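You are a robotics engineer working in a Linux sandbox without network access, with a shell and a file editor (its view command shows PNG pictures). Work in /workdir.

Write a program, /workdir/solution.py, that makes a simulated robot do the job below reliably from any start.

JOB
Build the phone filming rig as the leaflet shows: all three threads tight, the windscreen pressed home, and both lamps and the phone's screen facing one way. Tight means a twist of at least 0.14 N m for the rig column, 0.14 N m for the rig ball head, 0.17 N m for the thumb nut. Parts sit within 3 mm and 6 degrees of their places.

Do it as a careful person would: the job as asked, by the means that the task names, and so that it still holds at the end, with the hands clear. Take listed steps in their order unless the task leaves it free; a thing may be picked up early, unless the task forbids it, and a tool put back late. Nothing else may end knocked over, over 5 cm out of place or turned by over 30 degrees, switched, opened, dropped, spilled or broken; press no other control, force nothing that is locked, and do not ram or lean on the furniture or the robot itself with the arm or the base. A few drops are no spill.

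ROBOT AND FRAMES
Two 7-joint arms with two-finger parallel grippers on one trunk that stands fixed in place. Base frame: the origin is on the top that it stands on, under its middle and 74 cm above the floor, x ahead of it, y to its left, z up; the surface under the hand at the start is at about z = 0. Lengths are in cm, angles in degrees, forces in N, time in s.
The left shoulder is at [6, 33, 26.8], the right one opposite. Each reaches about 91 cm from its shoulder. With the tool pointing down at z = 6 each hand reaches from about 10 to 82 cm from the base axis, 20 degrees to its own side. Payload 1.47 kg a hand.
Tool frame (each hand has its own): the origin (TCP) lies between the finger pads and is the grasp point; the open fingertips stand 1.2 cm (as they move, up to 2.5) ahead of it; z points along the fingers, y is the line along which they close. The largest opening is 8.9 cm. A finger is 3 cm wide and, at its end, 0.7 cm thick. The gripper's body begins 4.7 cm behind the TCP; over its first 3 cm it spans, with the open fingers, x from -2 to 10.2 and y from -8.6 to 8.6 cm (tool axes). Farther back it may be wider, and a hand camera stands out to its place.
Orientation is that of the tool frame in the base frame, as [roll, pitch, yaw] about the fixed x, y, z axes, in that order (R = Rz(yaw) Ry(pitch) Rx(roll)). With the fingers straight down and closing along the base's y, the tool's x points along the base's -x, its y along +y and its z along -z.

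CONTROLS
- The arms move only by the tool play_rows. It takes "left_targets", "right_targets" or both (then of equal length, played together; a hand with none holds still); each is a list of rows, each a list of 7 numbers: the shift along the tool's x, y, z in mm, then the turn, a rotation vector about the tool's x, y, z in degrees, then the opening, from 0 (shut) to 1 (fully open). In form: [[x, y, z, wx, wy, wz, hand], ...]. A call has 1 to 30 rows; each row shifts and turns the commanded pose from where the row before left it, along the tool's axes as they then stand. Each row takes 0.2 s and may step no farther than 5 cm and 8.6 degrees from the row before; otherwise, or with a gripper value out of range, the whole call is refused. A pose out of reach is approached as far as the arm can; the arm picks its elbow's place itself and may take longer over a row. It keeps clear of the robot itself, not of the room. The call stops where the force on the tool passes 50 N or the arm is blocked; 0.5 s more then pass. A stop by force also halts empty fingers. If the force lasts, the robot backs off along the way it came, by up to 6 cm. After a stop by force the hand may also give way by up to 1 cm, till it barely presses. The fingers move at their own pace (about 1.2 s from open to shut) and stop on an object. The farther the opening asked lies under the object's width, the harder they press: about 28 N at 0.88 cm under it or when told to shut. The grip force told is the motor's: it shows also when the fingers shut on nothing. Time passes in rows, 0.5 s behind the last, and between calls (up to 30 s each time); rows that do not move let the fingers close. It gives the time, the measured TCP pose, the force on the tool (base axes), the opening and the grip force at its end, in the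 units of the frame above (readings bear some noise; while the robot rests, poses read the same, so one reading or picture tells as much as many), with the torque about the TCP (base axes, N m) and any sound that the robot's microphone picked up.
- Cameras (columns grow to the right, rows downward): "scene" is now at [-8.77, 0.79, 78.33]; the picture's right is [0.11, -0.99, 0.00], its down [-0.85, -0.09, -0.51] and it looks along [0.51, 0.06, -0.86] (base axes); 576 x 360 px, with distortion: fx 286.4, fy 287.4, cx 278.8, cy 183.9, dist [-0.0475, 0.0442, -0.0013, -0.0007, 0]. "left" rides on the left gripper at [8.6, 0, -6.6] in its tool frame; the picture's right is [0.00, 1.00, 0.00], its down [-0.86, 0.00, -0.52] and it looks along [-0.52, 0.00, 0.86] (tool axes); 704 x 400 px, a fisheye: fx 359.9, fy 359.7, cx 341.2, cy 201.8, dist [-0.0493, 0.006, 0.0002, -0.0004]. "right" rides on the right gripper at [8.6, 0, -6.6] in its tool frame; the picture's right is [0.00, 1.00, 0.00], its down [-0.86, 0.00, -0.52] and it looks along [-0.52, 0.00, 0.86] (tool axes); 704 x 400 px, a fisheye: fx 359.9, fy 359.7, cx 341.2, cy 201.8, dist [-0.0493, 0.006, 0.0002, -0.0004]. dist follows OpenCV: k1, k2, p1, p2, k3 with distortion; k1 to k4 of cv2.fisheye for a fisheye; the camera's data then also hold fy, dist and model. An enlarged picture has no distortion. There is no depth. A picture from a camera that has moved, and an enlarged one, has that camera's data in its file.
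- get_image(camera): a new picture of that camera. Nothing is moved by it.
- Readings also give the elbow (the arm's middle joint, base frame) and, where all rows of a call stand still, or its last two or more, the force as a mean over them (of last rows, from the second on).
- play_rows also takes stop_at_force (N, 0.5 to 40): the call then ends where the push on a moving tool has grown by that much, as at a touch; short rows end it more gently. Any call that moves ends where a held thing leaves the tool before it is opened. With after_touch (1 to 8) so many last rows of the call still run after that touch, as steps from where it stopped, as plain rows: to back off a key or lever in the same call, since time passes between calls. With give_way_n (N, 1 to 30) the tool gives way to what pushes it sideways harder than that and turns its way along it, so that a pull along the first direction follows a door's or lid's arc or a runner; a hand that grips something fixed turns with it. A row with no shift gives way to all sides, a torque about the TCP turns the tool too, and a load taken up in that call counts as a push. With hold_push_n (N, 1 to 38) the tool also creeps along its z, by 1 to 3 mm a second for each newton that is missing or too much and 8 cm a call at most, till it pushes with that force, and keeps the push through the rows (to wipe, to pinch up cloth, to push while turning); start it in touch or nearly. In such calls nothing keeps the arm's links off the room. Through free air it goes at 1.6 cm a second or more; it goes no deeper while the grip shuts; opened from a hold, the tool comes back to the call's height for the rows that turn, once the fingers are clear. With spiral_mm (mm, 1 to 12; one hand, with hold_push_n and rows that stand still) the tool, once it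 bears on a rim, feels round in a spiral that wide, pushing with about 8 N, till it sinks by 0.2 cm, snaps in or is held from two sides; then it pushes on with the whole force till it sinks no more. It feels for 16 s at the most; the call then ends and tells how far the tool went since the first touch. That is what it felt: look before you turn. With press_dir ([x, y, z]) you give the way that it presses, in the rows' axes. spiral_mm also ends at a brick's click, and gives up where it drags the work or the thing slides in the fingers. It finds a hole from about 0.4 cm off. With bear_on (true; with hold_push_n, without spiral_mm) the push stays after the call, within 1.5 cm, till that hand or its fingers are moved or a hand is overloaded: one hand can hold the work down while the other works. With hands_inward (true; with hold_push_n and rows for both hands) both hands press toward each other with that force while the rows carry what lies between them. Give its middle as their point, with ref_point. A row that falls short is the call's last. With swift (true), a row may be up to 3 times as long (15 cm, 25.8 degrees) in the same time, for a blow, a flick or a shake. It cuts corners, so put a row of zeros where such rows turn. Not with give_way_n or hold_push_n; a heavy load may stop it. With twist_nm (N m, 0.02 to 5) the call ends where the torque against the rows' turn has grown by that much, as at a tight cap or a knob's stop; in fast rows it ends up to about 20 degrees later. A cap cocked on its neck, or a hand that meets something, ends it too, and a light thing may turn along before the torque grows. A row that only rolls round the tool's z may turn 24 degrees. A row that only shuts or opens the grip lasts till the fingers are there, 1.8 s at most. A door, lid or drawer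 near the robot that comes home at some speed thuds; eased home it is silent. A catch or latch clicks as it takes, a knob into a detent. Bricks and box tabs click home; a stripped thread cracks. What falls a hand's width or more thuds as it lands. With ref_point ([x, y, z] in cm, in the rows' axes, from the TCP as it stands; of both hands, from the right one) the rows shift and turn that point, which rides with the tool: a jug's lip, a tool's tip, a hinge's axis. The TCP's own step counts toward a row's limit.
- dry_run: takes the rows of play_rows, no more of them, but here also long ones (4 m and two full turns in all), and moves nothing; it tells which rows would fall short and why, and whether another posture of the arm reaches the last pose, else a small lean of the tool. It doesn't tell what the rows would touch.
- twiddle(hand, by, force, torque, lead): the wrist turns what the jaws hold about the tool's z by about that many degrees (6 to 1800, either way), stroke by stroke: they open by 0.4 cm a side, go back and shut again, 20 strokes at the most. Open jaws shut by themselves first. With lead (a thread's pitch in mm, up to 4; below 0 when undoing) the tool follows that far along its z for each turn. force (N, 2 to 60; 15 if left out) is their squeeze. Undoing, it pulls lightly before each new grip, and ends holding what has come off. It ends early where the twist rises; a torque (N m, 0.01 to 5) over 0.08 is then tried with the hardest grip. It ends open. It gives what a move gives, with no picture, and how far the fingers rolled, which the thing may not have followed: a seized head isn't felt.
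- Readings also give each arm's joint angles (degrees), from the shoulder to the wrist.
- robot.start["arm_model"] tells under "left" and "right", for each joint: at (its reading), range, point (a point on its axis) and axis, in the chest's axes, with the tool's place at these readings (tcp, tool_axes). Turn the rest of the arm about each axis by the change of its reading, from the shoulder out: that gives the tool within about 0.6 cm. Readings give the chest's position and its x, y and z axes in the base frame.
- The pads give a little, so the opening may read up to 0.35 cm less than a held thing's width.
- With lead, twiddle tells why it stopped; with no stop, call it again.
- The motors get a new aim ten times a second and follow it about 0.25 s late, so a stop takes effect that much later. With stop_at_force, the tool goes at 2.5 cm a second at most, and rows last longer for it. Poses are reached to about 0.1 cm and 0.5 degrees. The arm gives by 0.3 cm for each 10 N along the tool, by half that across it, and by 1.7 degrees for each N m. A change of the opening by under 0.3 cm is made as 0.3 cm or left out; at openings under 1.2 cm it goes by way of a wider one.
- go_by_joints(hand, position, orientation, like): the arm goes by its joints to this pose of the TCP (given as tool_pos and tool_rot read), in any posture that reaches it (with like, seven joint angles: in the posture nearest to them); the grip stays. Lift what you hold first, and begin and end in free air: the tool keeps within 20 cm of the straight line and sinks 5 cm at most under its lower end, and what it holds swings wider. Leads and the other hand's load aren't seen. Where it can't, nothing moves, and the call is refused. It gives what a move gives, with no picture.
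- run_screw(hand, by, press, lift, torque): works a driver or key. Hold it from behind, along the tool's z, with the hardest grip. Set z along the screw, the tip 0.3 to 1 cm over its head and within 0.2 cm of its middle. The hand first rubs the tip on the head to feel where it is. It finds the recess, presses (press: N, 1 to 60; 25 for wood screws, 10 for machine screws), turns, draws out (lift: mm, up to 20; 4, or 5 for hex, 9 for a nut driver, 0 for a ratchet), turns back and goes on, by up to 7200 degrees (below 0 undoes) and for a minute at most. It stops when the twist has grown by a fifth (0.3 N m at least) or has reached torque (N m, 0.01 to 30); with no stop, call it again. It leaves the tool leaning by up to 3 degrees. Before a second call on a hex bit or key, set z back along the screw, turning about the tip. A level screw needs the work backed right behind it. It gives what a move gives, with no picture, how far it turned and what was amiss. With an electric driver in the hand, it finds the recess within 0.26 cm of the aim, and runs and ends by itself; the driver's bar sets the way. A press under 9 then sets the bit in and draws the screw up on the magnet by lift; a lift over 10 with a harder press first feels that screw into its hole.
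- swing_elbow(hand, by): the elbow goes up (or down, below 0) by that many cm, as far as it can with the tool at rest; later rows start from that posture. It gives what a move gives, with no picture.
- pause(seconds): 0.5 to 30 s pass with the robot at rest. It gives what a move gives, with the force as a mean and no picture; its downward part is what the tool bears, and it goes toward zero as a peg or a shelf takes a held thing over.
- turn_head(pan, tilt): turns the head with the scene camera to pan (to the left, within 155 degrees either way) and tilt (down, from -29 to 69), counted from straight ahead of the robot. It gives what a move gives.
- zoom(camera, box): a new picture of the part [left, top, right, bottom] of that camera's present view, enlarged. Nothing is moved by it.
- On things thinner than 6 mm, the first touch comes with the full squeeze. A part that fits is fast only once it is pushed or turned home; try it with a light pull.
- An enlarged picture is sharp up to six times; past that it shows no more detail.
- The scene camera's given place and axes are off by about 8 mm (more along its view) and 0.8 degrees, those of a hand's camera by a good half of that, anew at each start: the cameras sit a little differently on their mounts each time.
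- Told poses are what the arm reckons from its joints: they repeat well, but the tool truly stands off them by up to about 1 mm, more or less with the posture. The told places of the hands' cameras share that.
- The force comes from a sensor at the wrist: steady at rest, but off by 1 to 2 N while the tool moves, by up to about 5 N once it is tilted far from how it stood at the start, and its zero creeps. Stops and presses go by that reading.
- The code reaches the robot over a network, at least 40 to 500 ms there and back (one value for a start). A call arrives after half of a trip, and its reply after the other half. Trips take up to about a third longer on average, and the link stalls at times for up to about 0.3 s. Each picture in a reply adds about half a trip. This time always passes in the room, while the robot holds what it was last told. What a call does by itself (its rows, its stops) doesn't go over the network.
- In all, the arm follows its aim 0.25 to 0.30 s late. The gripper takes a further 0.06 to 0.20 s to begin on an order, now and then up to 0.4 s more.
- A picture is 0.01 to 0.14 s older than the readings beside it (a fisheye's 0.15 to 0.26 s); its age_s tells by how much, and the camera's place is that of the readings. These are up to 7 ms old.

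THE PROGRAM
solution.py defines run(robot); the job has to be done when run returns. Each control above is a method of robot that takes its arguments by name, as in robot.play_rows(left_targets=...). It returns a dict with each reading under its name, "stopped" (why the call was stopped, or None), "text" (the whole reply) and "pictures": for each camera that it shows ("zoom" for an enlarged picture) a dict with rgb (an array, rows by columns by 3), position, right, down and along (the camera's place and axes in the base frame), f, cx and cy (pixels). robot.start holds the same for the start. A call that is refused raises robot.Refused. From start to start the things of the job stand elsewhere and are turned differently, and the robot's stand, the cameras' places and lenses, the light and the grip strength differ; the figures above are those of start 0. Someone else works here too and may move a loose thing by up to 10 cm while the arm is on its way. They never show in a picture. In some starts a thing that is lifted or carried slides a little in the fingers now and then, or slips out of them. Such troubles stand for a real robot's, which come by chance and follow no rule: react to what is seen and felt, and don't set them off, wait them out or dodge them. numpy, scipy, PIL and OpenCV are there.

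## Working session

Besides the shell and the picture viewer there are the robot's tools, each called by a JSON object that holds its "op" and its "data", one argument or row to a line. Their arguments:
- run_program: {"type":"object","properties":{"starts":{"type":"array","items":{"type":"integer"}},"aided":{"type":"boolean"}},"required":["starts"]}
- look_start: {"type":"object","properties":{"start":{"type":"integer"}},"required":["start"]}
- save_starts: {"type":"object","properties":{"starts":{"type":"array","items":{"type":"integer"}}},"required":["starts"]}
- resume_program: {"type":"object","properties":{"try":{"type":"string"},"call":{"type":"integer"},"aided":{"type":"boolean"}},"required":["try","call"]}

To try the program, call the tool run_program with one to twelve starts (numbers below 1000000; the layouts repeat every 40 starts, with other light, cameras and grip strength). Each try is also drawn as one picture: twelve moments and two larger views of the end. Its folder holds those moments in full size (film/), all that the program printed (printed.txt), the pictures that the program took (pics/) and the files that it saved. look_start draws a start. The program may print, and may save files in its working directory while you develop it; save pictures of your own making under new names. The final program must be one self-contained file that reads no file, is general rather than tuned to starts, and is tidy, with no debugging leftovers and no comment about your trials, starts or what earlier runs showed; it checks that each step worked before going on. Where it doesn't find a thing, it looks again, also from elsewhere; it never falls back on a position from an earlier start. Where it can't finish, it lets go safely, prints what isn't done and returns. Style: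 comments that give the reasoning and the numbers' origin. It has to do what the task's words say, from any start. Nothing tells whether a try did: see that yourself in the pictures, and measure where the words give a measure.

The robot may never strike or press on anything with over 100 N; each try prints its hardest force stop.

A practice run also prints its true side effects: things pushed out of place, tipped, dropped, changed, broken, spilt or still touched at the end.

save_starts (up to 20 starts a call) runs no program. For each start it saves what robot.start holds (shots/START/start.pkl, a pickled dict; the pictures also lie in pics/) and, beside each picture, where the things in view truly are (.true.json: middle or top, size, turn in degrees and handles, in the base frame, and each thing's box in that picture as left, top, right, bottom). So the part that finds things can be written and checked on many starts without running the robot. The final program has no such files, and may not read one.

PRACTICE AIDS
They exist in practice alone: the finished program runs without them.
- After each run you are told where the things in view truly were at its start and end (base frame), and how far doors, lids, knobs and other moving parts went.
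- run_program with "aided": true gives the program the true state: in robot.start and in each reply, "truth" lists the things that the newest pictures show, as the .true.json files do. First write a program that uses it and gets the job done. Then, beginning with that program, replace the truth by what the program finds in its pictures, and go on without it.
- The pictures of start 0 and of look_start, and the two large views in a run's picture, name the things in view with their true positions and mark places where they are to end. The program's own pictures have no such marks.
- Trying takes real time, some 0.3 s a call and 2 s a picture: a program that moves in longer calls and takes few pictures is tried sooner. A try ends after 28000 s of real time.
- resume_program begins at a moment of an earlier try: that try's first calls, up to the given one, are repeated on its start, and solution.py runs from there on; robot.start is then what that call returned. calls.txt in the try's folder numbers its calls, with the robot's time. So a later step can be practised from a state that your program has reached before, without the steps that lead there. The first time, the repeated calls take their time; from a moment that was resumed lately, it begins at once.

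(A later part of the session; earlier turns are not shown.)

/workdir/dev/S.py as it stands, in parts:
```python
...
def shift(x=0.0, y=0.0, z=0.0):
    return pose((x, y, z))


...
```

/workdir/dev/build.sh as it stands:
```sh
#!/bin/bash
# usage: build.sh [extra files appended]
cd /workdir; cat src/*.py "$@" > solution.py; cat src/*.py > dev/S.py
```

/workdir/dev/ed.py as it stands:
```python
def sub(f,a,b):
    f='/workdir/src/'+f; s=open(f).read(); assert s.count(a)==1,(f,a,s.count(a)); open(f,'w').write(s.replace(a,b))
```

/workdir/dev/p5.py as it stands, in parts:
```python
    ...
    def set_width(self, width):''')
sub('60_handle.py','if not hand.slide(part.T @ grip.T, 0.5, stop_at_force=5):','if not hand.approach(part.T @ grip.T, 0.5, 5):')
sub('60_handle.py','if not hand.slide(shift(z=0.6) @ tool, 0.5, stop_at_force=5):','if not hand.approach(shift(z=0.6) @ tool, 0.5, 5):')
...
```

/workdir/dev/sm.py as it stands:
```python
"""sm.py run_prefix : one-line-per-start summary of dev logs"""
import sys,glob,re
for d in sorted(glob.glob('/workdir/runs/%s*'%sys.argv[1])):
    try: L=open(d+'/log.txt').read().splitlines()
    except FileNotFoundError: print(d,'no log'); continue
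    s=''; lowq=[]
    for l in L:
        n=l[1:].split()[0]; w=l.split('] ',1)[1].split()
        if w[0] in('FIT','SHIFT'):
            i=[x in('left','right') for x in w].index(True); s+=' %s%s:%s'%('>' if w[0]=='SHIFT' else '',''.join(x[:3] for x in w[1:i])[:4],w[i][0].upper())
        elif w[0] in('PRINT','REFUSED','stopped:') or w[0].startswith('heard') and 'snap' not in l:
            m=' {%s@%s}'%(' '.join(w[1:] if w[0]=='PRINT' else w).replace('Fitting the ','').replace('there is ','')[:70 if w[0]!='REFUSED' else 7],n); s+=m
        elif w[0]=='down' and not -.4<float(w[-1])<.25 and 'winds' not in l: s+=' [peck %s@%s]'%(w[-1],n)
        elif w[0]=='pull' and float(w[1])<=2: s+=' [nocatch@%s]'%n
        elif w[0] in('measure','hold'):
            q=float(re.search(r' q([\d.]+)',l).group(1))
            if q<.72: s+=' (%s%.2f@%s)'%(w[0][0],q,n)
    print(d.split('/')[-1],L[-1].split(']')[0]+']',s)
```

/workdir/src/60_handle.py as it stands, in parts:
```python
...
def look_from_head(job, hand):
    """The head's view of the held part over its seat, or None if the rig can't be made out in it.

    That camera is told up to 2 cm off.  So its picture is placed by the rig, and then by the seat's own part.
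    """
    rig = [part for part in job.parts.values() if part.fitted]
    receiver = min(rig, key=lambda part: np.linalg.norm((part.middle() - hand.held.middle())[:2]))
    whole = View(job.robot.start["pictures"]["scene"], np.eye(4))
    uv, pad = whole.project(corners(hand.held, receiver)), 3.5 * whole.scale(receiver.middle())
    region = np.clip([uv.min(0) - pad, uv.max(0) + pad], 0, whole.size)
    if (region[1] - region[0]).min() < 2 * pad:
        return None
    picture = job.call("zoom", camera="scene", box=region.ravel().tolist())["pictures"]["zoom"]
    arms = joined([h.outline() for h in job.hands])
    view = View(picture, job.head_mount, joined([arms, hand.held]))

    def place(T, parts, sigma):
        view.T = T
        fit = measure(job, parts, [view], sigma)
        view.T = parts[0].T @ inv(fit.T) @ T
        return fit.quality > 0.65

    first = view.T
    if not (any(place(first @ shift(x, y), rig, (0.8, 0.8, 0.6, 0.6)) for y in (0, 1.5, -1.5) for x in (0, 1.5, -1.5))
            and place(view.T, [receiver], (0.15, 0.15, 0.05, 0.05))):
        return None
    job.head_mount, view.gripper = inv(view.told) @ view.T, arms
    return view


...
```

{"op": "run_program", "data": {
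  "starts": [345,347,352,353,354,355]
}}

```text
start 345: the program ran to its end; ended at 1881 s after 889 calls; force stops 0; side effects: none; picture: runs/037_start345/film.png
truly, at the start (base frame, cm): cross bar middle [17.8, 27.9, 1.2], turned 83.0 degrees; video lamp middle [29.2, -47.6, 3.4], turned -123.0 degrees; white lamp filter middle [37.0, -39.0, 4.8], turned -90.0 degrees; video lamp middle [51.0, -41.0, 3.4], turned -157.0 degrees; orange lamp filter middle [41.0, -39.0, 4.8], turned -90.0 degrees; phone cradle middle [49.6, -15.9, 3.5], turned -56.0 degrees; teal phone middle [45.5, -39.0, 8.0], turned -90.0 degrees; rig microphone middle [34.9, 8.8, 3.8], turned 118.0 degrees; rig column middle [20.6, -1.2, 1.2], turned -167.0 degrees; rig ball head middle [24.1, -14.3, 1.9], turned -25.0 degrees; thumb nut middle [34.8, 19.9, 1.1], turned -108.0 degrees; foam windscreen middle [63.6, -24.9, 1.7], turned -3.0 degrees; weighted rig base middle [37.5, -4.5, 1.4], turned -90.0 degrees; leaflet middle [67.8, 5.1, 13.3], turned -85.0 degrees
truly, at the end (base frame, cm): cross bar middle [37.5, -4.5, 15.3], turned -98.0 degrees; video lamp middle [35.3, -18.8, 18.7], turned -98.0 degrees; white lamp filter middle [38.4, 10.0, 20.5], turned -98.0 degrees; video lamp middle [39.4, 9.9, 18.6], turned -98.0 degrees; orange lamp filter middle [34.3, -18.6, 20.5], turned -98.0 degrees; phone cradle middle [38.4, 1.8, 18.8], turned -98.0 degrees; teal phone middle [38.4, 1.8, 24.9], turned -98.0 degrees; rig microphone middle [36.6, -10.8, 19.1], turned 82.0 degrees; rig column middle [37.5, -4.5, 5.4], turned 42.0 degrees; rig ball head middle [37.6, -4.0, 12.0], turned 83.0 degrees; thumb nut middle [37.5, -4.5, 16.4], turned -169.0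 degrees; foam windscreen middle [36.6, -10.8, 22.2], turned -4.0 degrees
Fitting the windscreen: the windscreen isn't where it was.
The rig is built.

start 347: the program ran to its end; ended at 1515 s after 820 calls; force stops 0; side effects: none; picture: runs/037_start347/film.png
truly, at the start (base frame, cm): cross bar middle [19.4, 27.4, 1.2], turned -84.0 degrees; video lamp middle [53.2, -24.5, 3.4], turned 84.0 degrees; white lamp filter middle [37.0, -29.0, 4.8], turned -90.0 degrees; video lamp middle [36.7, -20.1, 3.4], turned 23.0 degrees; orange lamp filter middle [41.0, -29.0, 4.8], turned -90.0 degrees; phone cradle middle [25.1, -11.0, 3.5], turned 142.0 degrees; teal phone middle [45.5, -29.0, 8.0], turned -90.0 degrees; rig microphone middle [48.8, 8.6, 3.8], turned 22.0 degrees; rig column middle [52.8, 15.3, 1.2], turned 127.0 degrees; rig ball head middle [34.0, 31.6, 1.9], turned 99.0 degrees; thumb nut middle [45.1, 50.3, 1.1], turned 13.0 degrees; foam windscreen middle [52.6, -13.2, 1.7], turned -116.0 degrees; weighted rig base middle [37.5, 5.5, 1.4], turned -90.0 degrees; leaflet middle [68.9, -0.7, 13.3], turned -92.0 degrees
truly, at the end (base frame, cm): cross bar middle [37.5, 5.6, 15.3], turned 77.0 degrees; video lamp middle [34.2, -8.5, 18.7], turned -103.0 degrees; white lamp filter middle [39.5, 20.0, 20.5], turned -103.0 degrees; video lamp middle [40.6, 19.8, 18.6], turned -103.0 degrees; orange lamp filter middle [33.1, -8.2, 20.5], turned -103.0 degrees; phone cradle middle [38.9, 11.8, 18.8], turned -102.0 degrees; teal phone middle [38.9, 11.9, 24.9], turned -102.0 degrees; rig microphone middle [36.1, -0.7, 19.1], turned 77.0 degrees; rig column middle [37.5, 5.5, 5.4], turned 103.0 degrees; rig ball head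 middle [37.5, 5.1, 12.0], turned -93.0 degrees; thumb nut middle [37.5, 5.5, 16.4], turned -88.0 degrees; foam windscreen middle [36.1, -0.6, 22.2], turned 24.0 degrees
The rig is built.

start 352: the program ran to its end; ended at 1595 s after 813 calls; force stops 0; side effects: none; picture: runs/037_start352/film.png
truly, at the start (base frame, cm): cross bar middle [14.3, 9.2, 1.2], turned 82.0 degrees; video lamp middle [26.1, -20.9, 3.4], turned 107.0 degrees; white lamp filter middle [37.0, -49.0, 4.8], turned -90.0 degrees; video lamp middle [17.9, -59.5, 3.4], turned 9.0 degrees; orange lamp filter middle [41.0, -49.0, 4.8], turned -90.0 degrees; phone cradle middle [28.2, -40.7, 3.5], turned -39.0 degrees; teal phone middle [45.5, -49.0, 8.0], turned -90.0 degrees; rig microphone middle [38.5, -30.0, 3.8], turned 179.0 degrees; rig column middle [22.7, -29.3, 1.2], turned -90.0 degrees; rig ball head middle [45.2, 2.1, 1.9], turned 153.0 degrees; thumb nut middle [32.3, 19.4, 1.1], turned -59.0 degrees; foam windscreen middle [50.1, -12.1, 1.7], turned -84.0 degrees; leaflet middle [66.9, -9.6, 13.3], turned -97.0 degrees; weighted rig base middle [37.5, -14.5, 1.4], turned -90.0 degrees
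truly, at the end (base frame, cm): cross bar middle [37.5, -14.5, 15.3], turned 72.0 degrees; video lamp middle [42.0, -0.8, 18.6], turned -109.0 degrees; white lamp filter middle [41.0, -0.4, 20.5], turned 71.0 degrees; video lamp middle [32.8, -28.2, 18.7], turned -109.0 degrees; orange lamp filter middle [31.9, -27.9, 20.5], turned -109.0 degrees; phone cradle middle [39.6, -8.4, 18.8], turned -109.0 degrees; teal phone middle [39.6, -8.4, 24.9], turned -109.0 degrees; rig microphone middle [35.5, -20.6, 19.1], turned 161.0 degrees; rig column middle [37.5, -14.5, 5.4], turned 22.0 degrees; rig ball head middle [37.9, -14.6, 12.0], turned -20.0 degrees; thumb nut middle [37.5, -14.5, 16.4], turned -132.0 degrees; foam windscreen middle [35.5, -20.6, 22.2], turned 105.0 degrees
The rig is built.

start 353: the program ran to its end; ended at 1615 s after 883 calls; force stops 0; side effects: none; picture: runs/037_start353/film.png
truly, at the start (base frame, cm): cross bar middle [31.6, 26.8, 1.2], turned 170.0 degrees; video lamp middle [41.3, -35.4, 3.4], turned 43.0 degrees; white lamp filter middle [37.0, -44.0, 4.8], turned -90.0 degrees; video lamp middle [24.1, -41.6, 3.4], turned 20.0 degrees; orange lamp filter middle [41.0, -44.0, 4.8], turned -90.0 degrees; phone cradle middle [59.6, -35.2, 3.5], turned -176.0 degrees; teal phone middle [45.5, -44.0, 8.0], turned -90.0 degrees; rig microphone middle [49.7, -6.2, 3.8], turned 65.0 degrees; rig column middle [21.5, -14.2, 1.2], turned -55.0 degrees; rig ball head middle [30.2, 5.1, 1.9], turned 165.0 degrees; thumb nut middle [44.6, 8.3, 1.1], turned 112.0 degrees; foam windscreen middle [34.9, -24.3, 1.7], turned -176.0 degrees; leaflet middle [69.0, -3.3, 13.3], turned -92.0 degrees; weighted rig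 base middle [37.5, -9.5, 1.4], turned -90.0 degrees
truly, at the end (base frame, cm): cross bar middle [37.5, -9.5, 15.3], turned 79.0 degrees; video lamp middle [40.1, 4.8, 18.6], turned -102.0 degrees; white lamp filter middle [39.1, 5.0, 20.5], turned -102.0 degrees; video lamp middle [34.5, -23.7, 18.7], turned -101.0 degrees; orange lamp filter middle [33.5, -23.4, 20.5], turned -101.0 degrees; phone cradle middle [38.7, -3.2, 18.8], turned -101.0 degrees; teal phone middle [38.7, -3.1, 24.9], turned -101.0 degrees; rig microphone middle [36.3, -15.8, 19.1], turned 79.0 degrees; rig column middle [37.5, -9.5, 5.4], turned -173.0 degrees; rig ball head middle [37.9, -9.4, 12.0], turned 16.0 degrees; thumb nut middle [37.5, -9.5, 16.4], turned -64.0 degrees; foam windscreen middle [36.3, -15.8, 22.2], turned -32.0 degrees
Fitting the nut: a pose is too close to something.
The rig is built.

start 354: the program ran to its end; ended at 1566 s after 800 calls; force stops 0; side effects: none; picture: runs/037_start354/film.png
truly, at the start (base frame, cm): cross bar middle [28.6, 25.2, 1.2], turned 179.0 degrees; video lamp middle [47.6, -6.3, 3.4], turned 79.0 degrees; white lamp filter middle [37.0, -29.0, 4.8], turned -90.0 degrees; video lamp middle [61.0, -32.9, 3.4], turned 113.0 degrees; orange lamp filter middle [41.0, -29.0, 4.8], turned -90.0 degrees; phone cradle middle [12.6, -6.4, 3.5], turned -1.0 degrees; teal phone middle [45.5, -29.0, 8.0], turned -90.0 degrees; rig microphone middle [23.3, 0.6, 3.8], turned 125.0 degrees; rig column middle [48.4, 18.7, 1.2], turned 0.0 degrees; rig ball head middle [14.3, 5.0, 1.9], turned 81.0 degrees; thumb nut middle [33.6, 44.3, 1.1], turned -86.0 degrees; foam windscreen middle [30.7, -7.0, 1.7],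 turned 5.0 degrees; leaflet middle [70.2, -2.0, 13.3], turned -92.0 degrees; weighted rig base middle [37.5, 5.5, 1.4], turned -90.0 degrees
truly, at the end (base frame, cm): cross bar middle [37.5, 5.4, 15.3], turned -101.0 degrees; video lamp middle [40.2, 19.7, 18.6], turned -101.0 degrees; white lamp filter middle [39.1, 19.9, 20.5], turned -101.0 degrees; video lamp middle [34.6, -8.7, 18.7], turned -102.0 degrees; orange lamp filter middle [33.5, -8.5, 20.5], turned -102.0 degrees; phone cradle middle [38.8, 11.7, 18.8], turned -101.0 degrees; teal phone middle [38.8, 11.7, 24.9], turned -101.0 degrees; rig microphone middle [36.3, -0.8, 19.1], turned 169.0 degrees; rig column middle [37.5, 5.5, 5.4], turned 97.0 degrees; rig ball head middle [37.5, 6.0, 12.0], turned 82.0 degrees; thumb nut middle [37.5, 5.5, 16.4], turned 177.0 degrees; foam windscreen middle [36.3, -0.8, 22.2], turned -4.0 degrees
The rig is built.

start 355: the program ran to its end; ended at 1812 s after 855 calls; force stops 0; side effects: none; picture: runs/037_start355/film.png
truly, at the start (base frame, cm): cross bar middle [47.2, 24.1, 1.2], turned 85.0 degrees; video lamp middle [50.9, -0.8, 3.4], turned -129.0 degrees; white lamp filter middle [37.0, -39.0, 4.8], turned -90.0 degrees; video lamp middle [45.8, -21.0, 3.4], turned -5.0 degrees; orange lamp filter middle [41.0, -39.0, 4.8], turned -90.0 degrees; phone cradle middle [50.9, -32.8, 3.5], turned 102.0 degrees; teal phone middle [45.5, -39.0, 8.0], turned -90.0 degrees; rig microphone middle [53.1, -16.3, 3.8], turned 175.0 degrees; rig column middle [28.5, -16.1, 1.2], turned -92.0 degrees; rig ball head middle [37.3, 15.5, 1.9], turned 128.0 degrees; thumb nut middle [31.5, 30.2, 1.1], turned -103.0 degrees;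 foam windscreen middle [36.9, -22.1, 1.7], turned 170.0 degrees; weighted rig base middle [37.5, -4.5, 1.4], turned -90.0 degrees; leaflet middle [68.7, 3.8, 13.3], turned -90.0 degrees
truly, at the end (base frame, cm): cross bar middle [37.5, -4.5, 15.3], turned 81.0 degrees; video lamp middle [39.7, 9.9, 18.6], turned -99.0 degrees; white lamp filter middle [38.6, 10.0, 20.5], turned -99.0 degrees; video lamp middle [35.0, -18.7, 18.7], turned -99.0 degrees; orange lamp filter middle [33.9, -18.6, 20.5], turned -99.0 degrees; phone cradle middle [38.5, 1.9, 18.8], turned -99.0 degrees; teal phone middle [38.6, 2.0, 24.9], turned -99.0 degrees; rig microphone middle [36.5, -10.8, 19.1], turned 171.0 degrees; rig column middle [37.5, -4.5, 5.4], turned 132.0 degrees; rig ball head middle [37.8, -4.8, 12.0], turned -47.0 degrees; thumb nut middle [37.5, -4.5, 16.4], turned -152.0 degrees; foam windscreen middle [36.5, -10.8, 22.2], turned -34.0 degrees
The rig is built.
```

```bash
cd /workdir && python dev/sm.py 037 && grep -h "hold2" runs/037_*/log.txt | cut -c1-200; grep -h "twists" runs/037_*/log.txt | cut -c1-200
```

```text
037_start345 [889 1881]  >col:R col:R {stopped: the twist at the wrist rose to the torque asked for@161} >balh:L >balh:L balh:L {stopped: the twist at the wrist rose to the torque asked for@282} >mic:L >win:R >win:R >bar:R bar:R nut:R {stopped: the twist at the wrist rose to the torque asked for@506} lam1:R cra:L mic:L lam2:R win:R (m0.49@714) {windscreen: the windscreen isn't where it was.@714} win:R whif:R pho:R oraf:R {The rig is built.@889}
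037_start347 [817 1515]  >col:L col:L {stopped: the twist at the wrist rose to the torque asked for@169} (m0.67@180) >balh:L balh:L {stopped: the twist at the wrist rose to the torque asked for@258} >win:R >win:L >bar:R {REFUSED@347} {REFUSED@348} {REFUSED@349} bar:R nut:L {stopped: the twist at the wrist rose to the torque asked for@445} lam1:R cra:L mic:R lam2:R win:L whif:L pho:R oraf:R {The rig is built.@817}
037_start352 [812 1595]  >col:L >col:R col:R {stopped: the twist at the wrist rose to the torque asked for@197} >balh:L balh:L {stopped: the twist at the wrist rose to the torque asked for@282} >mic:L >win:R bar:R nut:R {stopped: the twist at the wrist rose to the torque asked for@435} lam1:L cra:R {REFUSED@543} mic:R lam2:R win:L whif:R pho:R oraf:R {The rig is built.@812}
037_start353 [883 1615]  >col:L >col:L col:R {stopped: the twist at the wrist rose to the torque asked for@194} >balh:R balh:R {stopped: the twist at the wrist rose to the torque asked for@284} >lam2:R >win:L >win:R bar:R nut:R {nut: a pose is too close to something.@428} >nut:L nut:L {stopped: the twist at the wrist rose to the torque asked for@506} lam1:R cra:R mic:L lam2:L win:R whif:R (m0.41@791) (m0.30@791) (m0.32@791) (m0.35@791) (m0.30@791) (m0.23@791) pho:R oraf:R {The rig is built.@883}
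037_start354 [798 1566]  >col:L col:L {stopped: the twist at the wrist rose to the torque asked for@201} >balh:R {REFUSED@232} balh:R {stopped: the twist at the wrist rose to the torque asked for@296} >win:L {REFUSED@327} bar:R nut:L {stopped: the twist at the wrist rose to the torque asked for@431} lam1:R cra:L mic:L lam2:R win:L whif:L pho:R oraf:R {The rig is built.@798}
037_start355 [854 1812]  >col:L >col:L col:L {stopped: the twist at the wrist rose to the torque asked for@193} >balh:L balh:R {stopped: the twist at the wrist rose to the torque asked for@287} >cra:L >win:L bar:L nut:R {stopped: the twist at the wrist rose to the torque asked for@449} lam1:L cra:R mic:L [peck 1.04@613] [peck 1.02@623] lam2:R {REFUSED@659} win:L whif:R pho:R oraf:R {The rig is built.@854}
[799 1705] hold2 white filter q0.96 n143 [-0. 0.02 0.77 -0.53 0.31 0.23] 0.91 [np.int64(85), np.int64(58)] 0.28
[836 1774] hold2 phone q0.97 n185 [ 0.06 0.03 0.04 0.15 0.58 -0.36] 0.97 [np.int64(96), np.int64(89)] 0.85
[875 1845] hold2 orange filter q0.98 n137 [-0.05 -0.01 -0.04 -0.32 -0.83 0.16] 1.00 [np.int64(80), np.int64(57)] 0.33
[723 1362] hold2 white filter q0.95 n119 [-0.12 -0. -0.03 0.29 0.19 -0.15] 0.90 [np.int64(69), np.int64(50)] 0.33
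[763 1426] hold2 phone q0.95 n174 [ 0.13 -0.06 -0.12 0.07 0.45 0.91] 0.96 [np.int64(93), np.int64(81)] 0.85
[803 1484] hold2 orange filter q0.98 n139 [-0.12 -0.01 -0.06 -0.25 0.15 0.27] 0.98 [np.int64(80), np.int64(59)] 0.33
[720 1434] hold2 white filter q0.99 n134 [-0.06 0.01 -0.04 -0.02 0.19 -0.21] 0.98 [np.int64(76), np.int64(58)] 0.32
[757 1494] hold2 phone q0.99 n180 [ 0.09 0.01 -0.05 -0.07 0.34 0.02] 1.00 [np.int64(88), np.int64(92)] 0.84
[799 1564] hold2 orange filter q0.96 n136 [-0.01 0. 0.01 0.09 -0.15 -0.17] 1.00 [np.int64(77), np.int64(59)] 0.32
[791 1470] hold2 white filter q1.00 n135 [-0.01 0. 0.02 -0.19 0.07 -0.16] 1.00 [np.int64(80), np.int64(55)] 0.32
[830 1528] hold2 phone q0.99 n188 [ 0.02 0. -0.06 0.1 0.64 -0.16] 0.98 [np.int64(101), np.int64(87)] 0.84
[869 1585] hold2 orange filter q1.00 n139 [-0.03 -0. 0.07 -0.18 -0.01 -0.09] 1.00 [np.int64(81), np.int64(58)] 0.32
[705 1401] hold2 white filter q1.00 n128 [ 0.08 0. -0.02 0.03 0.25 -0.01] 1.00 [np.int64(76), np.int64(52)] 0.32
[744 1468] hold2 phone q0.98 n179 [ 0.08 -0.03 -0.08 -0.14 0.58 0.47] 1.00 [np.int64(92), np.int64(87)] 0.84
[784 1533] hold2 orange filter q0.98 n142 [-0.22 0. 0.02 -0.24 0.13 -0.5 ] 0.98 [np.int64(81), np.int64(61)] 0.32
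[764 1636] hold2 white filter q0.96 n137 [ 0.04 0.01 0.07 0.01 0.12 -0.08] 0.98 [np.int64(82), np.int64(55)] 0.32
[801 1705] hold2 phone q0.98 n182 [ 0.06 -0.02 -0.07 -0.07 0.92 0.19] 1.00 [np.int64(93), np.int64(89)] 0.84
[840 1776] hold2 orange filter q0.96 n141 [-0.07 0.02 0.18 -0.04 0.53 -0.02] 1.00 [np.int64(81), np.int64(60)] 0.32
[174 399] twists [0.17 0.2 0.19 0.41] 2.35 27.80 [ 0. -0.4 -0.1]
[289 688] twists [0.24] 3.95 27.50 [-0.2 0.8 0.7]
[537 1245] twists [0.06 0.08 0.13 0.13 0.14 0.14 0.16 0.19 0.19 0.21 0.23 0.23 0.26] 2.27 28.00 [ 0.2 -0.3 0.3]
[176 352] twists [0.23] 2.37 21.80 [-0.3 -0.3 0.9]
[265 559] twists [0.24] 3.96 21.80 [ 0.1 -0.4 1.1]
[488 1010] twists [0.14 0.12 0.14 0.15 0.15 0.17 0.17 0.15 0.13 0.14 0.11 0.09 0.09 0.05 0.17 0.21 0.22 0.23 0.26] 2.29 21.40 [0.7 0.2 1.4]
[204 438] twists [0.33] 2.40 28.30 [ 1.9 -1.7 0.2]
[289 649] twists [0.23] 3.92 28.10 [ 0.2 0. -0.2]
[480 1049] twists [0.11 0.12 0.13 0.17 0.17 0.18 0.21 0.21 0.18 0.25 0.18 0.16 0.14 0.13 0.12 0.12 0.04 0.03 0.15 0.22] 2.28 27.80 [ 0.8 -0.1 -0.4]
[201 396] twists [0.32] 2.40 26.40 [ 0.6 -1.3 0.2]
[291 598] twists [0.24] 3.92 27.10 [-0.1 -0.9 0.1]
[551 1117] twists [0.14 0.14 0.12 0.18 0.16 0.2 0.2 0.2 0.22 0.2 0.15 0.16 0.16 0.12 0.11 0.08 0.05 0.18 0.24 0.25] 2.28 27.20 [0.8 0.4 0.2]
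[208 420] twists [0.23] 2.35 26.00 [-0.3 -0.1 -0.1]
[303 652] twists [0.25] 3.97 25.10 [-0.4 -1.1 0. ]
[464 1012] twists [0.13 0.14 0.14 0.13 0.14 0.11 0.09 0.09 0.06 0.15 0.18 0.18 0.23 0.26] 2.27 25.60 [2.7 0. 0.4]
[200 461] twists [0.2] 2.40 27.90 [ 0.4 -0.6 -0.1]
[294 702] twists [0.24] 3.92 27.90 [-0.3 0.4 0.4]
[494 1154] twists [0.18 0.13 0.18 0.16 0.17 0.18 0.2 0.24 0.19 0.2 0.16 0.16 0.14 0.12 0.07 0.02 0.12 0.2 0.23 0.23] 2.28 28.00 [ 0.1 1. -0.1]
```

View /workdir/runs/037_start345/film.png

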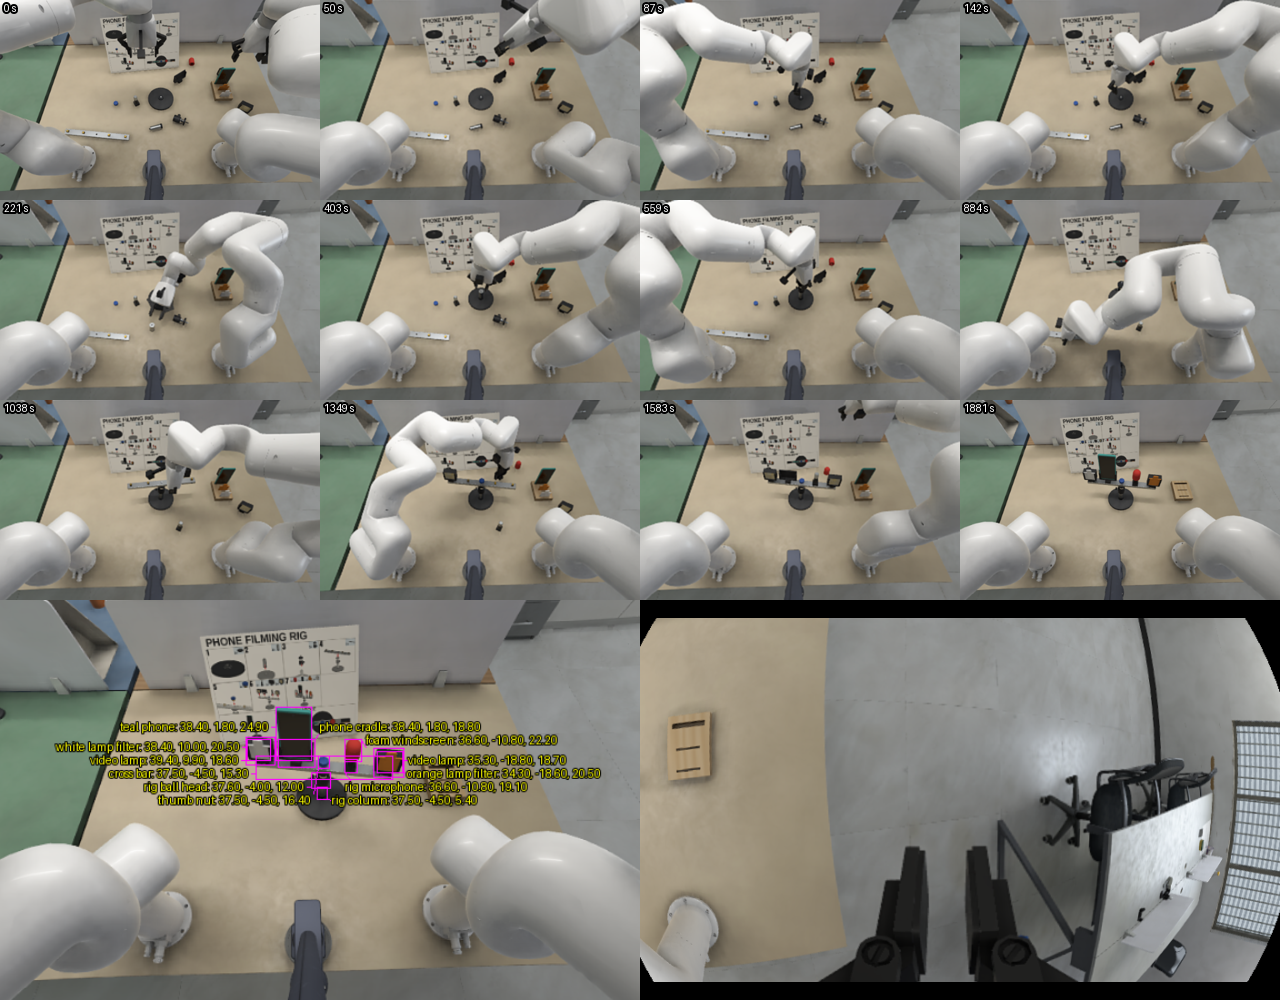

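```bash
cd /workdir && awk -F'[][ ]' '$2>=405 && $2<=470' runs/037_start353/log.txt | cut -c1-220; echo; awk -F'[][ ]' '$2>=590 && $2<=640' runs/037_start355/log.txt | cut -c1-220; echo;  awk -F'[][ ]' '$2>=705 && $2<=730' runs/037_start345/log.txt | cut -c1-220; awk -F'[][ ]' '$2>=789 && $2<=793' runs/037_start353/log.txt | cut -c1-220
```

```text
[408 806] measure ball head 2 q0.81 n501 [-0.04 -0.02 0.03 0. -0. 0. ] 0.80
[412 811] hold bar q0.97 n204 [-0.13 -0.01 0.21 -0.15 1.51 0.2 ] 0.17 2.80
[419 826] stop -0.06 [ 0. -0.1 0. ]
[419 826] down bar -0.06
[423 830] measure bar 1 q0.99 n178 [-0.04 -0.01 0.03 0.18 0.19 -0.35] 0.99
[423 830] checkpoint nut
[423 830] FIT nut right 2.55 2.40 [[ 47. 33. -0. 105. 0. 41. -14.] [ 37. -12. -0. 137. -0. 55. -54.]]
[428 837] measure nut 1 q1.00 n99 [ 0.1 -0.1 0.03 0.07 0. 4.48] 1.00
[428 837] PRINT Fitting the nut: a pose is too close to something.
[428 837] checkpoint nut
[428 837] SHIFT nut left 1.43 [48.5 15.5]
[435 853] measure nut 1 q1.00 n99 [ 0.04 -0.05 0.03 0.03 -0.05 -0.91] 1.00
[439 859] measure nut 2 q1.00 n221 [ 0. -0.04 0.08 0.02 -0.05 -0.85] 1.00
[443 864] width 2.44 26.60 [0.7 0.5 0.5]
[445 865] hold nut q1.00 n85 [-0.03 0.03 -0.03 -0.03 -0. 0.02] None 2.44
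[449 870] hold nut q1.00 n85 [-0. 0. 0. 0. 0.02 0. ] -0.00 2.44
[453 877] put down [-0. 0.04 0.13] [0.4 0.8 0.4]
[457 881] measure nut 1 q1.00 n121 [-0.06 0.07 0.08 0.01 0.01 -0.18] 1.00
[457 881] FIT nut left 0.75 2.40 [[ 22. 18. -0. 131. 0. 31. -8.] [ 54. 13. -0. 108. 0. 59. -36.]]
[461 889] measure nut 1 q1.00 n100 [-0.03 0.02 0.04 0.05 0.01 -5.15] 1.00
[464 894] measure nut 2 q1.00 n207 [ 0.01 -0. 0.01 0.02 0.03 -0.07] 1.00
[468 899] width 2.28 26.80 [0.6 0.5 0.2]
[470 900] hold nut q1.00 n72 [-0.04 0.03 0.01 -0. -0.54 0. ] None 2.28

[591 1329] width 1.88 28.00 [-0.4 -0.1 -0.2]
[593 1330] hold microphone q0.99 n127 [ 0.02 0.01 -0.09 -0.22 0.22 -0.04] None 1.88
[602 1345] measure bar 2 q0.95 n231 [ 0.03 0.01 0.05 -0.07 0. -0.07] 0.94
[606 1351] hold microphone q0.97 n87 [ 0.07 0.01 -0.09 0.06 -0.12 -0.05] -0.09 1.88
[611 1362] stop 1.16 [0.1 0.4 1.3]
[613 1365] bears 1.04 [ 0.1 -0.1 3.3] [0.04, -0.03, 0.02]
[613 1365] down microphone 1.04
[616 1368] hold microphone q0.97 n76 [ 0.06 0. -0.08 0.13 0.01 -0.03] -0.09 1.88
[621 1378] stop 1.14 [0. 0. 1.2]
[623 1380] bears 1.02 [ 0. -0.5 3.1] [0.08, -0.04, 0.02]
[623 1380] down microphone 1.02
[626 1383] hold microphone q0.97 n83 [ 0.06 0. -0.07 0.02 -0.02 0.06] -0.09 1.88
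[631 1394] stop 0.92 [-0.3 -0.2 -0.3]
[633 1397] bears 0.80 [-0.6 -1.1 0.3] [-0.02, -0.08, 0.01]
[638 1407] stop -0.03 [ 0. -0.2 0.9]
[638 1407] down microphone -0.03

[705 1540] measure lamp 2 1 q0.93 n232 [-0.02 -0.04 0.03 0.16 0.08 0.2 ] 0.93
[705 1540] checkpoint windscreen
[705 1540] FIT windscreen right 0.34 3.40 [[ 5. 29. 0. 111. -0. 40. 5.] [ 36. -18. -0. 133. -0. 65. -16.]]
[710 1551] measure windscreen 1 q1.00 n169 [ 0.01 -0.06 0.04 -0.01 0.02 -3.01] 1.00
[714 1558] measure windscreen 2 q0.49 n345 [-0. 0. 0.01 -0.05 -0.01 -0.7 ] 0.00
[714 1558] PRINT Fitting the windscreen: the windscreen isn't where it was.
[726 1578] review rig 0.78
[726 1578] review lamp 1 None
[726 1578] review cradle None
[726 1578] review microphone None
[726 1578] review lamp 2 None
[726 1578] search windscreen 1.00 [ 55.53 -20.9 0.01] 0.04
[726 1578] checkpoint windscreen
[726 1578] FIT windscreen right 0.33 3.40 [[ 14. 24. 0. 119. 0. 37. 10.] [ 36. -18. -0. 134. -0. 65. -16.]]
[730 1588] measure windscreen 1 q1.00 n169 [ 0.01 -0.01 0.05 0.11 0.06 0.11] 1.00
[791 1470] measure windscreen 1 q0.41 n338 [-1.92 0.42 0.77 0.2 0.17 0.33] 0.41
[791 1470] measure windscreen 1 q0.30 n340 [-0.28 -0.11 0.43 -0.26 -0.08 0.19] 0.30
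[791 1470] measure windscreen 1 q0.32 n328 [-0.39 1.68 -1.16 0.04 0.4 -0.23] 0.32
[791 1470] measure windscreen 1 q0.35 n334 [-0.55 0.23 0.82 -0.14 0.62 0.55] 0.35
[791 1470] measure windscreen 1 q0.30 n353 [-0.01 -0.17 0.73 -0.15 -0.13 -0.02] 0.30
[791 1470] measure windscreen 1 q0.23 n276 [ 0.24 -0.87 -0.25 0.57 -0.14 -0.27] 0.23
[791 1470] measure windscreen 1 q0.85 n273 [-0.9 0.38 -0.92 0.56 1.22 0.06] 0.85
[791 1470] measure lamp 1 1 q0.89 n126 [0.01 0. 0.01 0. 0.01 0. ] 0.89
[791 1470] hold2 white filter q1.00 n135 [-0.01 0. 0.02 -0.19 0.07 -0.16] 1.00 [np.int64(80), np.int64(55)] 0.32
```

```bash
cd /workdir/dev && python - <<'EOF'
from ed import sub
sub('60_handle.py','''    first = view.T
    if not (any(place(first @ shift(x, y), rig, (0.8, 0.8, 0.6, 0.6)) for y in (0, 1.5, -1.5) for x in (0, 1.5, -1.5))
            and place(view.T, [receiver], (0.15, 0.15, 0.05, 0.05))):
''','''    guesses = [view.T @ shift(*xy) for xy in sorted(itertools.product(np.linspace(-3, 3, 5), repeat=2), key=np.linalg.norm)]
    if not (any(place(T, rig, (0.8, 0.8, 0.6, 0.6)) for T in guesses) and place(view.T, [receiver], (0.15, 0.15, 0.05, 0.05))):
''')
sub('60_handle.py','That camera is told up to 2 cm off.  So','At the rig, that camera\'s errors add up to as much as 3 cm.  So')
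EOF
grep -n "At the rig" ../src/60_handle.py; export OMP_NUM_THREADS=1; python t41.py | tail -4; cd /workdir && dev/build.sh dev/devlib.py
```

```text
95:    At the rig, that camera's errors add up to as much as 3 cm.  So its picture is placed by the rig, and then by the seat's own part.
[1471 0] measure lamp 2 1 q0.89 n228 [ 0.87 0.66 0.33 0.04 -0.11 0.77] 0.89
[1471 0] measure cradle 1 q1.00 n81 [ 0. -0. -0.05 -0. -0. -0. ] 1.00
0.16254234313964844 [-0.013  0.684 -0.179 -0.002  0.007  0.011]
[1471 0] q1.00 n102 [ 0.02 0.12 0.22 -0.48 0.39 0.41] [0.03 0.12 0.11 0. 0. 0.01] [38.47 1.96 31.44]
```

{"op": "run_program", "data": {
  "starts": [356,357,358,359,360,361]
}}

```text
start 356: the program ran to its end; ended at 1986 s after 994 calls; force stops 0; side effects: none; picture: runs/038_start356/film.png
truly, at the start (base frame, cm): cross bar middle [28.3, 25.2, 1.2], turned -165.0 degrees; video lamp middle [27.7, -43.7, 3.4], turned -161.0 degrees; white lamp filter middle [37.0, -44.0, 4.8], turned -90.0 degrees; video lamp middle [22.7, -10.7, 3.4], turned 76.0 degrees; orange lamp filter middle [41.0, -44.0, 4.8], turned -90.0 degrees; phone cradle middle [51.7, -25.6, 3.5], turned -79.0 degrees; teal phone middle [45.5, -44.0, 8.0], turned -90.0 degrees; rig microphone middle [34.0, -26.0, 3.8], turned 71.0 degrees; rig column middle [31.3, 5.0, 1.2], turned 156.0 degrees; rig ball head middle [14.0, 4.4, 1.9], turned -33.0 degrees; thumb nut middle [24.8, 12.1, 1.1], turned -42.0 degrees; foam windscreen middle [55.0, -46.7, 1.7], turned 79.0 degrees; weighted rig base middle [37.5, -9.5, 1.4], turned -90.0 degrees; leaflet middle [67.9, -7.5, 13.3], turned -84.0 degrees
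truly, at the end (base frame, cm): cross bar middle [37.5, -9.5, 15.3], turned 85.0 degrees; video lamp middle [36.0, -23.9, 18.7], turned -95.0 degrees; white lamp filter middle [37.6, 5.0, 20.5], turned -95.0 degrees; video lamp middle [38.6, 4.9, 18.6], turned -95.0 degrees; orange lamp filter middle [34.9, -23.8, 20.5], turned -95.0 degrees; phone cradle middle [38.0, -3.2, 18.8], turned -96.0 degrees; teal phone middle [38.0, -3.2, 24.9], turned -96.0 degrees; rig microphone middle [36.9, -15.9, 19.1], turned -5.0 degrees; rig column middle [37.5, -9.5, 5.4], turned -29.0 degrees; rig ball head middle [37.9, -9.4, 12.0], turned 13.0 degrees; thumb nut middle [37.5, -9.5, 16.4], turned -100.0 degrees; foam windscreen middle [36.9, -15.9, 22.2], turned -31.0 degrees
Fitting the ball head: the ball head slipped.
Fitting the microphone: the microphone doesn't go into its seat.
The rig is built.

start 357: the program ran to its end; ended at 1414 s after 797 calls; force stops 0; side effects: none; picture: runs/038_start357/film.png
truly, at the start (base frame, cm): cross bar middle [32.2, 33.0, 1.2], turned 15.0 degrees; video lamp middle [32.8, -21.9, 3.4], turned -42.0 degrees; white lamp filter middle [32.0, -44.0, 4.8], turned -90.0 degrees; video lamp middle [42.0, -25.1, 3.4], turned -93.0 degrees; orange lamp filter middle [36.0, -44.0, 4.8], turned -90.0 degrees; phone cradle middle [27.0, -47.8, 3.5], turned 62.0 degrees; teal phone middle [40.5, -44.0, 8.0], turned -90.0 degrees; rig microphone middle [31.4, 2.7, 3.8], turned 135.0 degrees; rig column middle [29.4, 14.5, 1.2], turned 180.0 degrees; rig ball head middle [20.3, 4.5, 1.9], turned 15.0 degrees; thumb nut middle [12.7, 10.9, 1.1], turned 50.0 degrees; foam windscreen middle [9.8, -14.9, 1.7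], turned -7.0 degrees; leaflet middle [60.1, -10.8, 13.3], turned -83.0 degrees; weighted rig base middle [32.5, -9.5, 1.4], turned -90.0 degrees
truly, at the end (base frame, cm): cross bar middle [32.4, -9.5, 15.3], turned 88.0 degrees; video lamp middle [32.9, 5.1, 18.6], turned -91.0 degrees; white lamp filter middle [31.9, 5.1, 20.5], turned 89.0 degrees; video lamp middle [31.7, -23.9, 18.7], turned -92.0 degrees; orange lamp filter middle [30.6, -23.9, 20.5], turned -92.0 degrees; phone cradle middle [32.7, -3.0, 18.8], turned -93.0 degrees; teal phone middle [32.7, -3.0, 24.9], turned -93.0 degrees; rig microphone middle [32.2, -15.8, 19.1], turned 88.0 degrees; rig column middle [32.4, -9.5, 5.4], turned 5.0 degrees; rig ball head middle [32.9, -9.5, 12.0], turned -11.0 degrees; thumb nut middle [32.4, -9.5, 16.4], turned -87.0 degrees; foam windscreen middle [32.2, -15.8, 22.2], turned 10.0 degrees
The rig is built.

start 358: the program ran to its end; ended at 1591 s after 878 calls; force stops 0; side effects: none; picture: runs/038_start358/film.png
truly, at the start (base frame, cm): cross bar middle [24.6, 30.3, 1.2], turned 92.0 degrees; video lamp middle [17.9, -3.2, 3.4], turned 177.0 degrees; white lamp filter middle [37.0, -34.0, 4.8], turned -90.0 degrees; video lamp middle [50.1, -19.1, 3.4], turned -7.0 degrees; orange lamp filter middle [41.0, -34.0, 4.8], turned -90.0 degrees; phone cradle middle [17.8, -12.8, 3.5], turned 176.0 degrees; teal phone middle [45.5, -34.0, 8.0], turned -90.0 degrees; rig microphone middle [31.6, -16.9, 3.8], turned -104.0 degrees; rig column middle [37.1, 42.6, 1.2], turned -180.0 degrees; rig ball head middle [37.3, 30.3, 1.9], turned -110.0 degrees; thumb nut middle [30.4, 13.2, 1.1], turned -69.0 degrees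; foam windscreen middle [56.8, -32.5, 1.7], turned 101.0 degrees; weighted rig base middle [37.5, 0.5, 1.4], turned -90.0 degrees; leaflet middle [65.4, 7.9, 13.3], turned -96.0 degrees
truly, at the end (base frame, cm): cross bar middle [37.5, 0.6, 15.3], turned -104.0 degrees; video lamp middle [40.8, 14.7, 18.6], turned -103.0 degrees; white lamp filter middle [39.7, 15.0, 20.5], turned -103.0 degrees; video lamp middle [33.9, -13.4, 18.7], turned -105.0 degrees; orange lamp filter middle [32.9, -13.1, 20.5], turned -104.0 degrees; phone cradle middle [39.0, 6.9, 18.8], turned -104.0 degrees; teal phone middle [39.0, 6.9, 24.9], turned -104.0 degrees; rig microphone middle [36.0, -5.6, 19.1], turned -14.0 degrees; rig column middle [37.4, 0.6, 5.4], turned -46.0 degrees; rig ball head middle [37.8, 0.4, 12.0], turned -41.0 degrees; thumb nut middle [37.4, 0.6, 16.4], turned 128.0 degrees; foam windscreen middle [36.0, -5.6, 22.2], turned -10.0 degrees
Fitting the column: the column isn't where it was.
The rig is built.

start 359: the program ran to its end; ended at 1571 s after 806 calls; force stops 0; side effects: none; picture: runs/038_start359/film.png
truly, at the start (base frame, cm): cross bar middle [25.2, 51.6, 1.2], turned -38.0 degrees; video lamp middle [54.5, -6.1, 3.4], turned 83.0 degrees; white lamp filter middle [37.0, -19.0, 4.8], turned -90.0 degrees; video lamp middle [11.5, -2.6, 3.4], turned -173.0 degrees; orange lamp filter middle [41.0, -19.0, 4.8], turned -90.0 degrees; phone cradle middle [18.5, -5.0, 3.5], turned -92.0 degrees; teal phone middle [45.5, -19.0, 8.0], turned -90.0 degrees; rig microphone middle [26.7, 17.2, 3.8], turned -10.0 degrees; rig column middle [49.8, 7.0, 1.2], turned -57.0 degrees; rig ball head middle [38.7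, 28.8, 1.9], turned 48.0 degrees; thumb nut middle [15.7, 10.6, 1.1], turned -171.0 degrees; foam windscreen middle [23.3, 3.1, 1.7], turned -167.0 degrees; weighted rig base middle [37.5, 15.5, 1.4], turned -90.0 degrees; leaflet middle [69.5, 23.4, 13.3], turned -93.0 degrees
truly, at the end (base frame, cm): cross bar middle [37.5, 15.5, 15.3], turned -104.0 degrees; video lamp middle [33.8, 1.6, 18.7], turned -105.0 degrees; white lamp filter middle [40.0, 29.9, 20.5], turned -105.0 degrees; video lamp middle [41.0, 29.6, 18.6], turned -105.0 degrees; orange lamp filter middle [32.8, 1.8, 20.5], turned -105.0 degrees; phone cradle middle [39.1, 21.7, 18.8], turned -104.0 degrees; teal phone middle [39.1, 21.8, 24.9], turned -104.0 degrees; rig microphone middle [36.0, 9.3, 19.1], turned -14.0 degrees; rig column middle [37.5, 15.5, 5.4], turned 122.0 degrees; rig ball head middle [37.0, 15.7, 12.0], turned 163.0 degrees; thumb nut middle [37.5, 15.5, 16.4], turned 149.0 degrees; foam windscreen middle [36.0, 9.3, 22.2], turned -14.0 degrees
The rig is built.

start 360: the program ran to its end; ended at 1629 s after 755 calls; force stops 0; side effects: none; picture: runs/038_start360/film.png
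truly, at the start (base frame, cm): cross bar middle [36.6, 45.3, 1.2], turned 174.0 degrees; video lamp middle [40.8, -16.7, 3.4], turned -48.0 degrees; white lamp filter middle [37.0, -29.0, 4.8], turned -90.0 degrees; video lamp middle [50.4, -4.9, 3.4], turned 101.0 degrees; orange lamp filter middle [41.0, -29.0, 4.8], turned -90.0 degrees; phone cradle middle [31.1, -31.3, 3.5], turned 33.0 degrees; teal phone middle [45.5, -29.0, 8.0], turned -90.0 degrees; rig microphone middle [23.9, -14.5, 3.8], turned 164.0 degrees; rig column middle [50.0, 14.0, 1.2], turned -153.0 degrees; rig ball head middle [46.7, 35.0, 1.9], turned 157.0 degrees; thumb nut middle [34.0, 28.3, 1.1], turned -29.0 degrees; foam windscreen middle [26.0, 2.8, 1.7], turned 155.0 degrees; leaflet middle [68.6, -2.2, 13.3], turned -90.0 degrees; weighted rig base middle [37.5, 5.5, 1.4], turned -90.0 degrees
truly, at the end (base frame, cm): cross bar middle [37.5, 5.6, 15.3], turned 81.0 degrees; video lamp middle [35.0, -8.7, 18.7], turned -100.0 degrees; white lamp filter middle [38.7, 20.1, 20.5], turned -100.0 degrees; video lamp middle [39.7, 19.9, 18.6], turned -100.0 degrees; orange lamp filter middle [33.9, -8.5, 20.5], turned -100.0 degrees; phone cradle middle [38.6, 11.9, 18.8], turned -99.0 degrees; teal phone middle [38.6, 11.9, 24.9], turned -99.0 degrees; rig microphone middle [36.5, -0.8, 19.1], turned 170.0 degrees; rig column middle [37.5, 5.5, 5.4], turned 74.0 degrees; rig ball head middle [37.9, 5.7, 12.0], turned 21.0 degrees; thumb nut middle [37.5, 5.5, 16.4], turned -166.0 degrees; foam windscreen middle [36.5, -0.8, 22.2], turned -32.0 degrees
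Fitting the bar: the bar isn't where it was.
The rig is built.

start 361: the program ran to its end; ended at 2009 s after 901 calls; force stops 0; side effects: none; picture: runs/038_start361/film.png
truly, at the start (base frame, cm): cross bar middle [15.0, 16.9, 1.2], turned -88.0 degrees; video lamp middle [0.0, -46.8, 3.4], turned 61.0 degrees; white lamp filter middle [27.0, -44.0, 4.8], turned -90.0 degrees; video lamp middle [35.3, -32.3, 3.4], turned 59.0 degrees; orange lamp filter middle [31.0, -44.0, 4.8], turned -90.0 degrees; phone cradle middle [21.3, -46.6, 3.5], turned 171.0 degrees; teal phone middle [35.5, -44.0, 8.0], turned -90.0 degrees; rig microphone middle [32.3, 11.0, 3.8], turned 129.0 degrees; rig column middle [25.0, 20.2, 1.2], turned -43.0 degrees; rig ball head middle [41.5, -6.5, 1.9], turned -132.0 degrees; thumb nut middle [27.1, 10.9, 1.1], turned 125.0 degrees; foam windscreen middle [23.7, -25.5, 1.7], turned -25.0 degrees; leaflet middle [60.0, -11.1, 13.3], turned -88.0 degrees; weighted rig base middle [27.5, -9.5, 1.4], turned -90.0 degrees
truly, at the end (base frame, cm): cross bar middle [27.5, -9.5, 15.3], turned -94.0 degrees; video lamp middle [26.3, -24.0, 18.7], turned -94.0 degrees; white lamp filter middle [27.3, 5.1, 20.5], turned 86.0 degrees; video lamp middle [28.3, 5.0, 18.6], turned -94.0 degrees; orange lamp filter middle [25.3, -23.9, 20.5], turned -94.0 degrees; phone cradle middle [27.9, -3.1, 18.8], turned -94.0 degrees; teal phone middle [27.9, -3.1, 24.9], turned -94.0 degrees; rig microphone middle [27.0, -15.9, 19.1], turned 86.0 degrees; rig column middle [27.5, -9.5, 5.4], turned 12.0 degrees; rig ball head middle [27.2, -9.1, 12.0], turned 127.0 degrees; thumb nut middle [27.5, -9.5, 16.4],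 turned 17.0 degrees; foam windscreen middle [27.0, -15.9, 22.2], turned 100.0 degrees
The rig is built.
```

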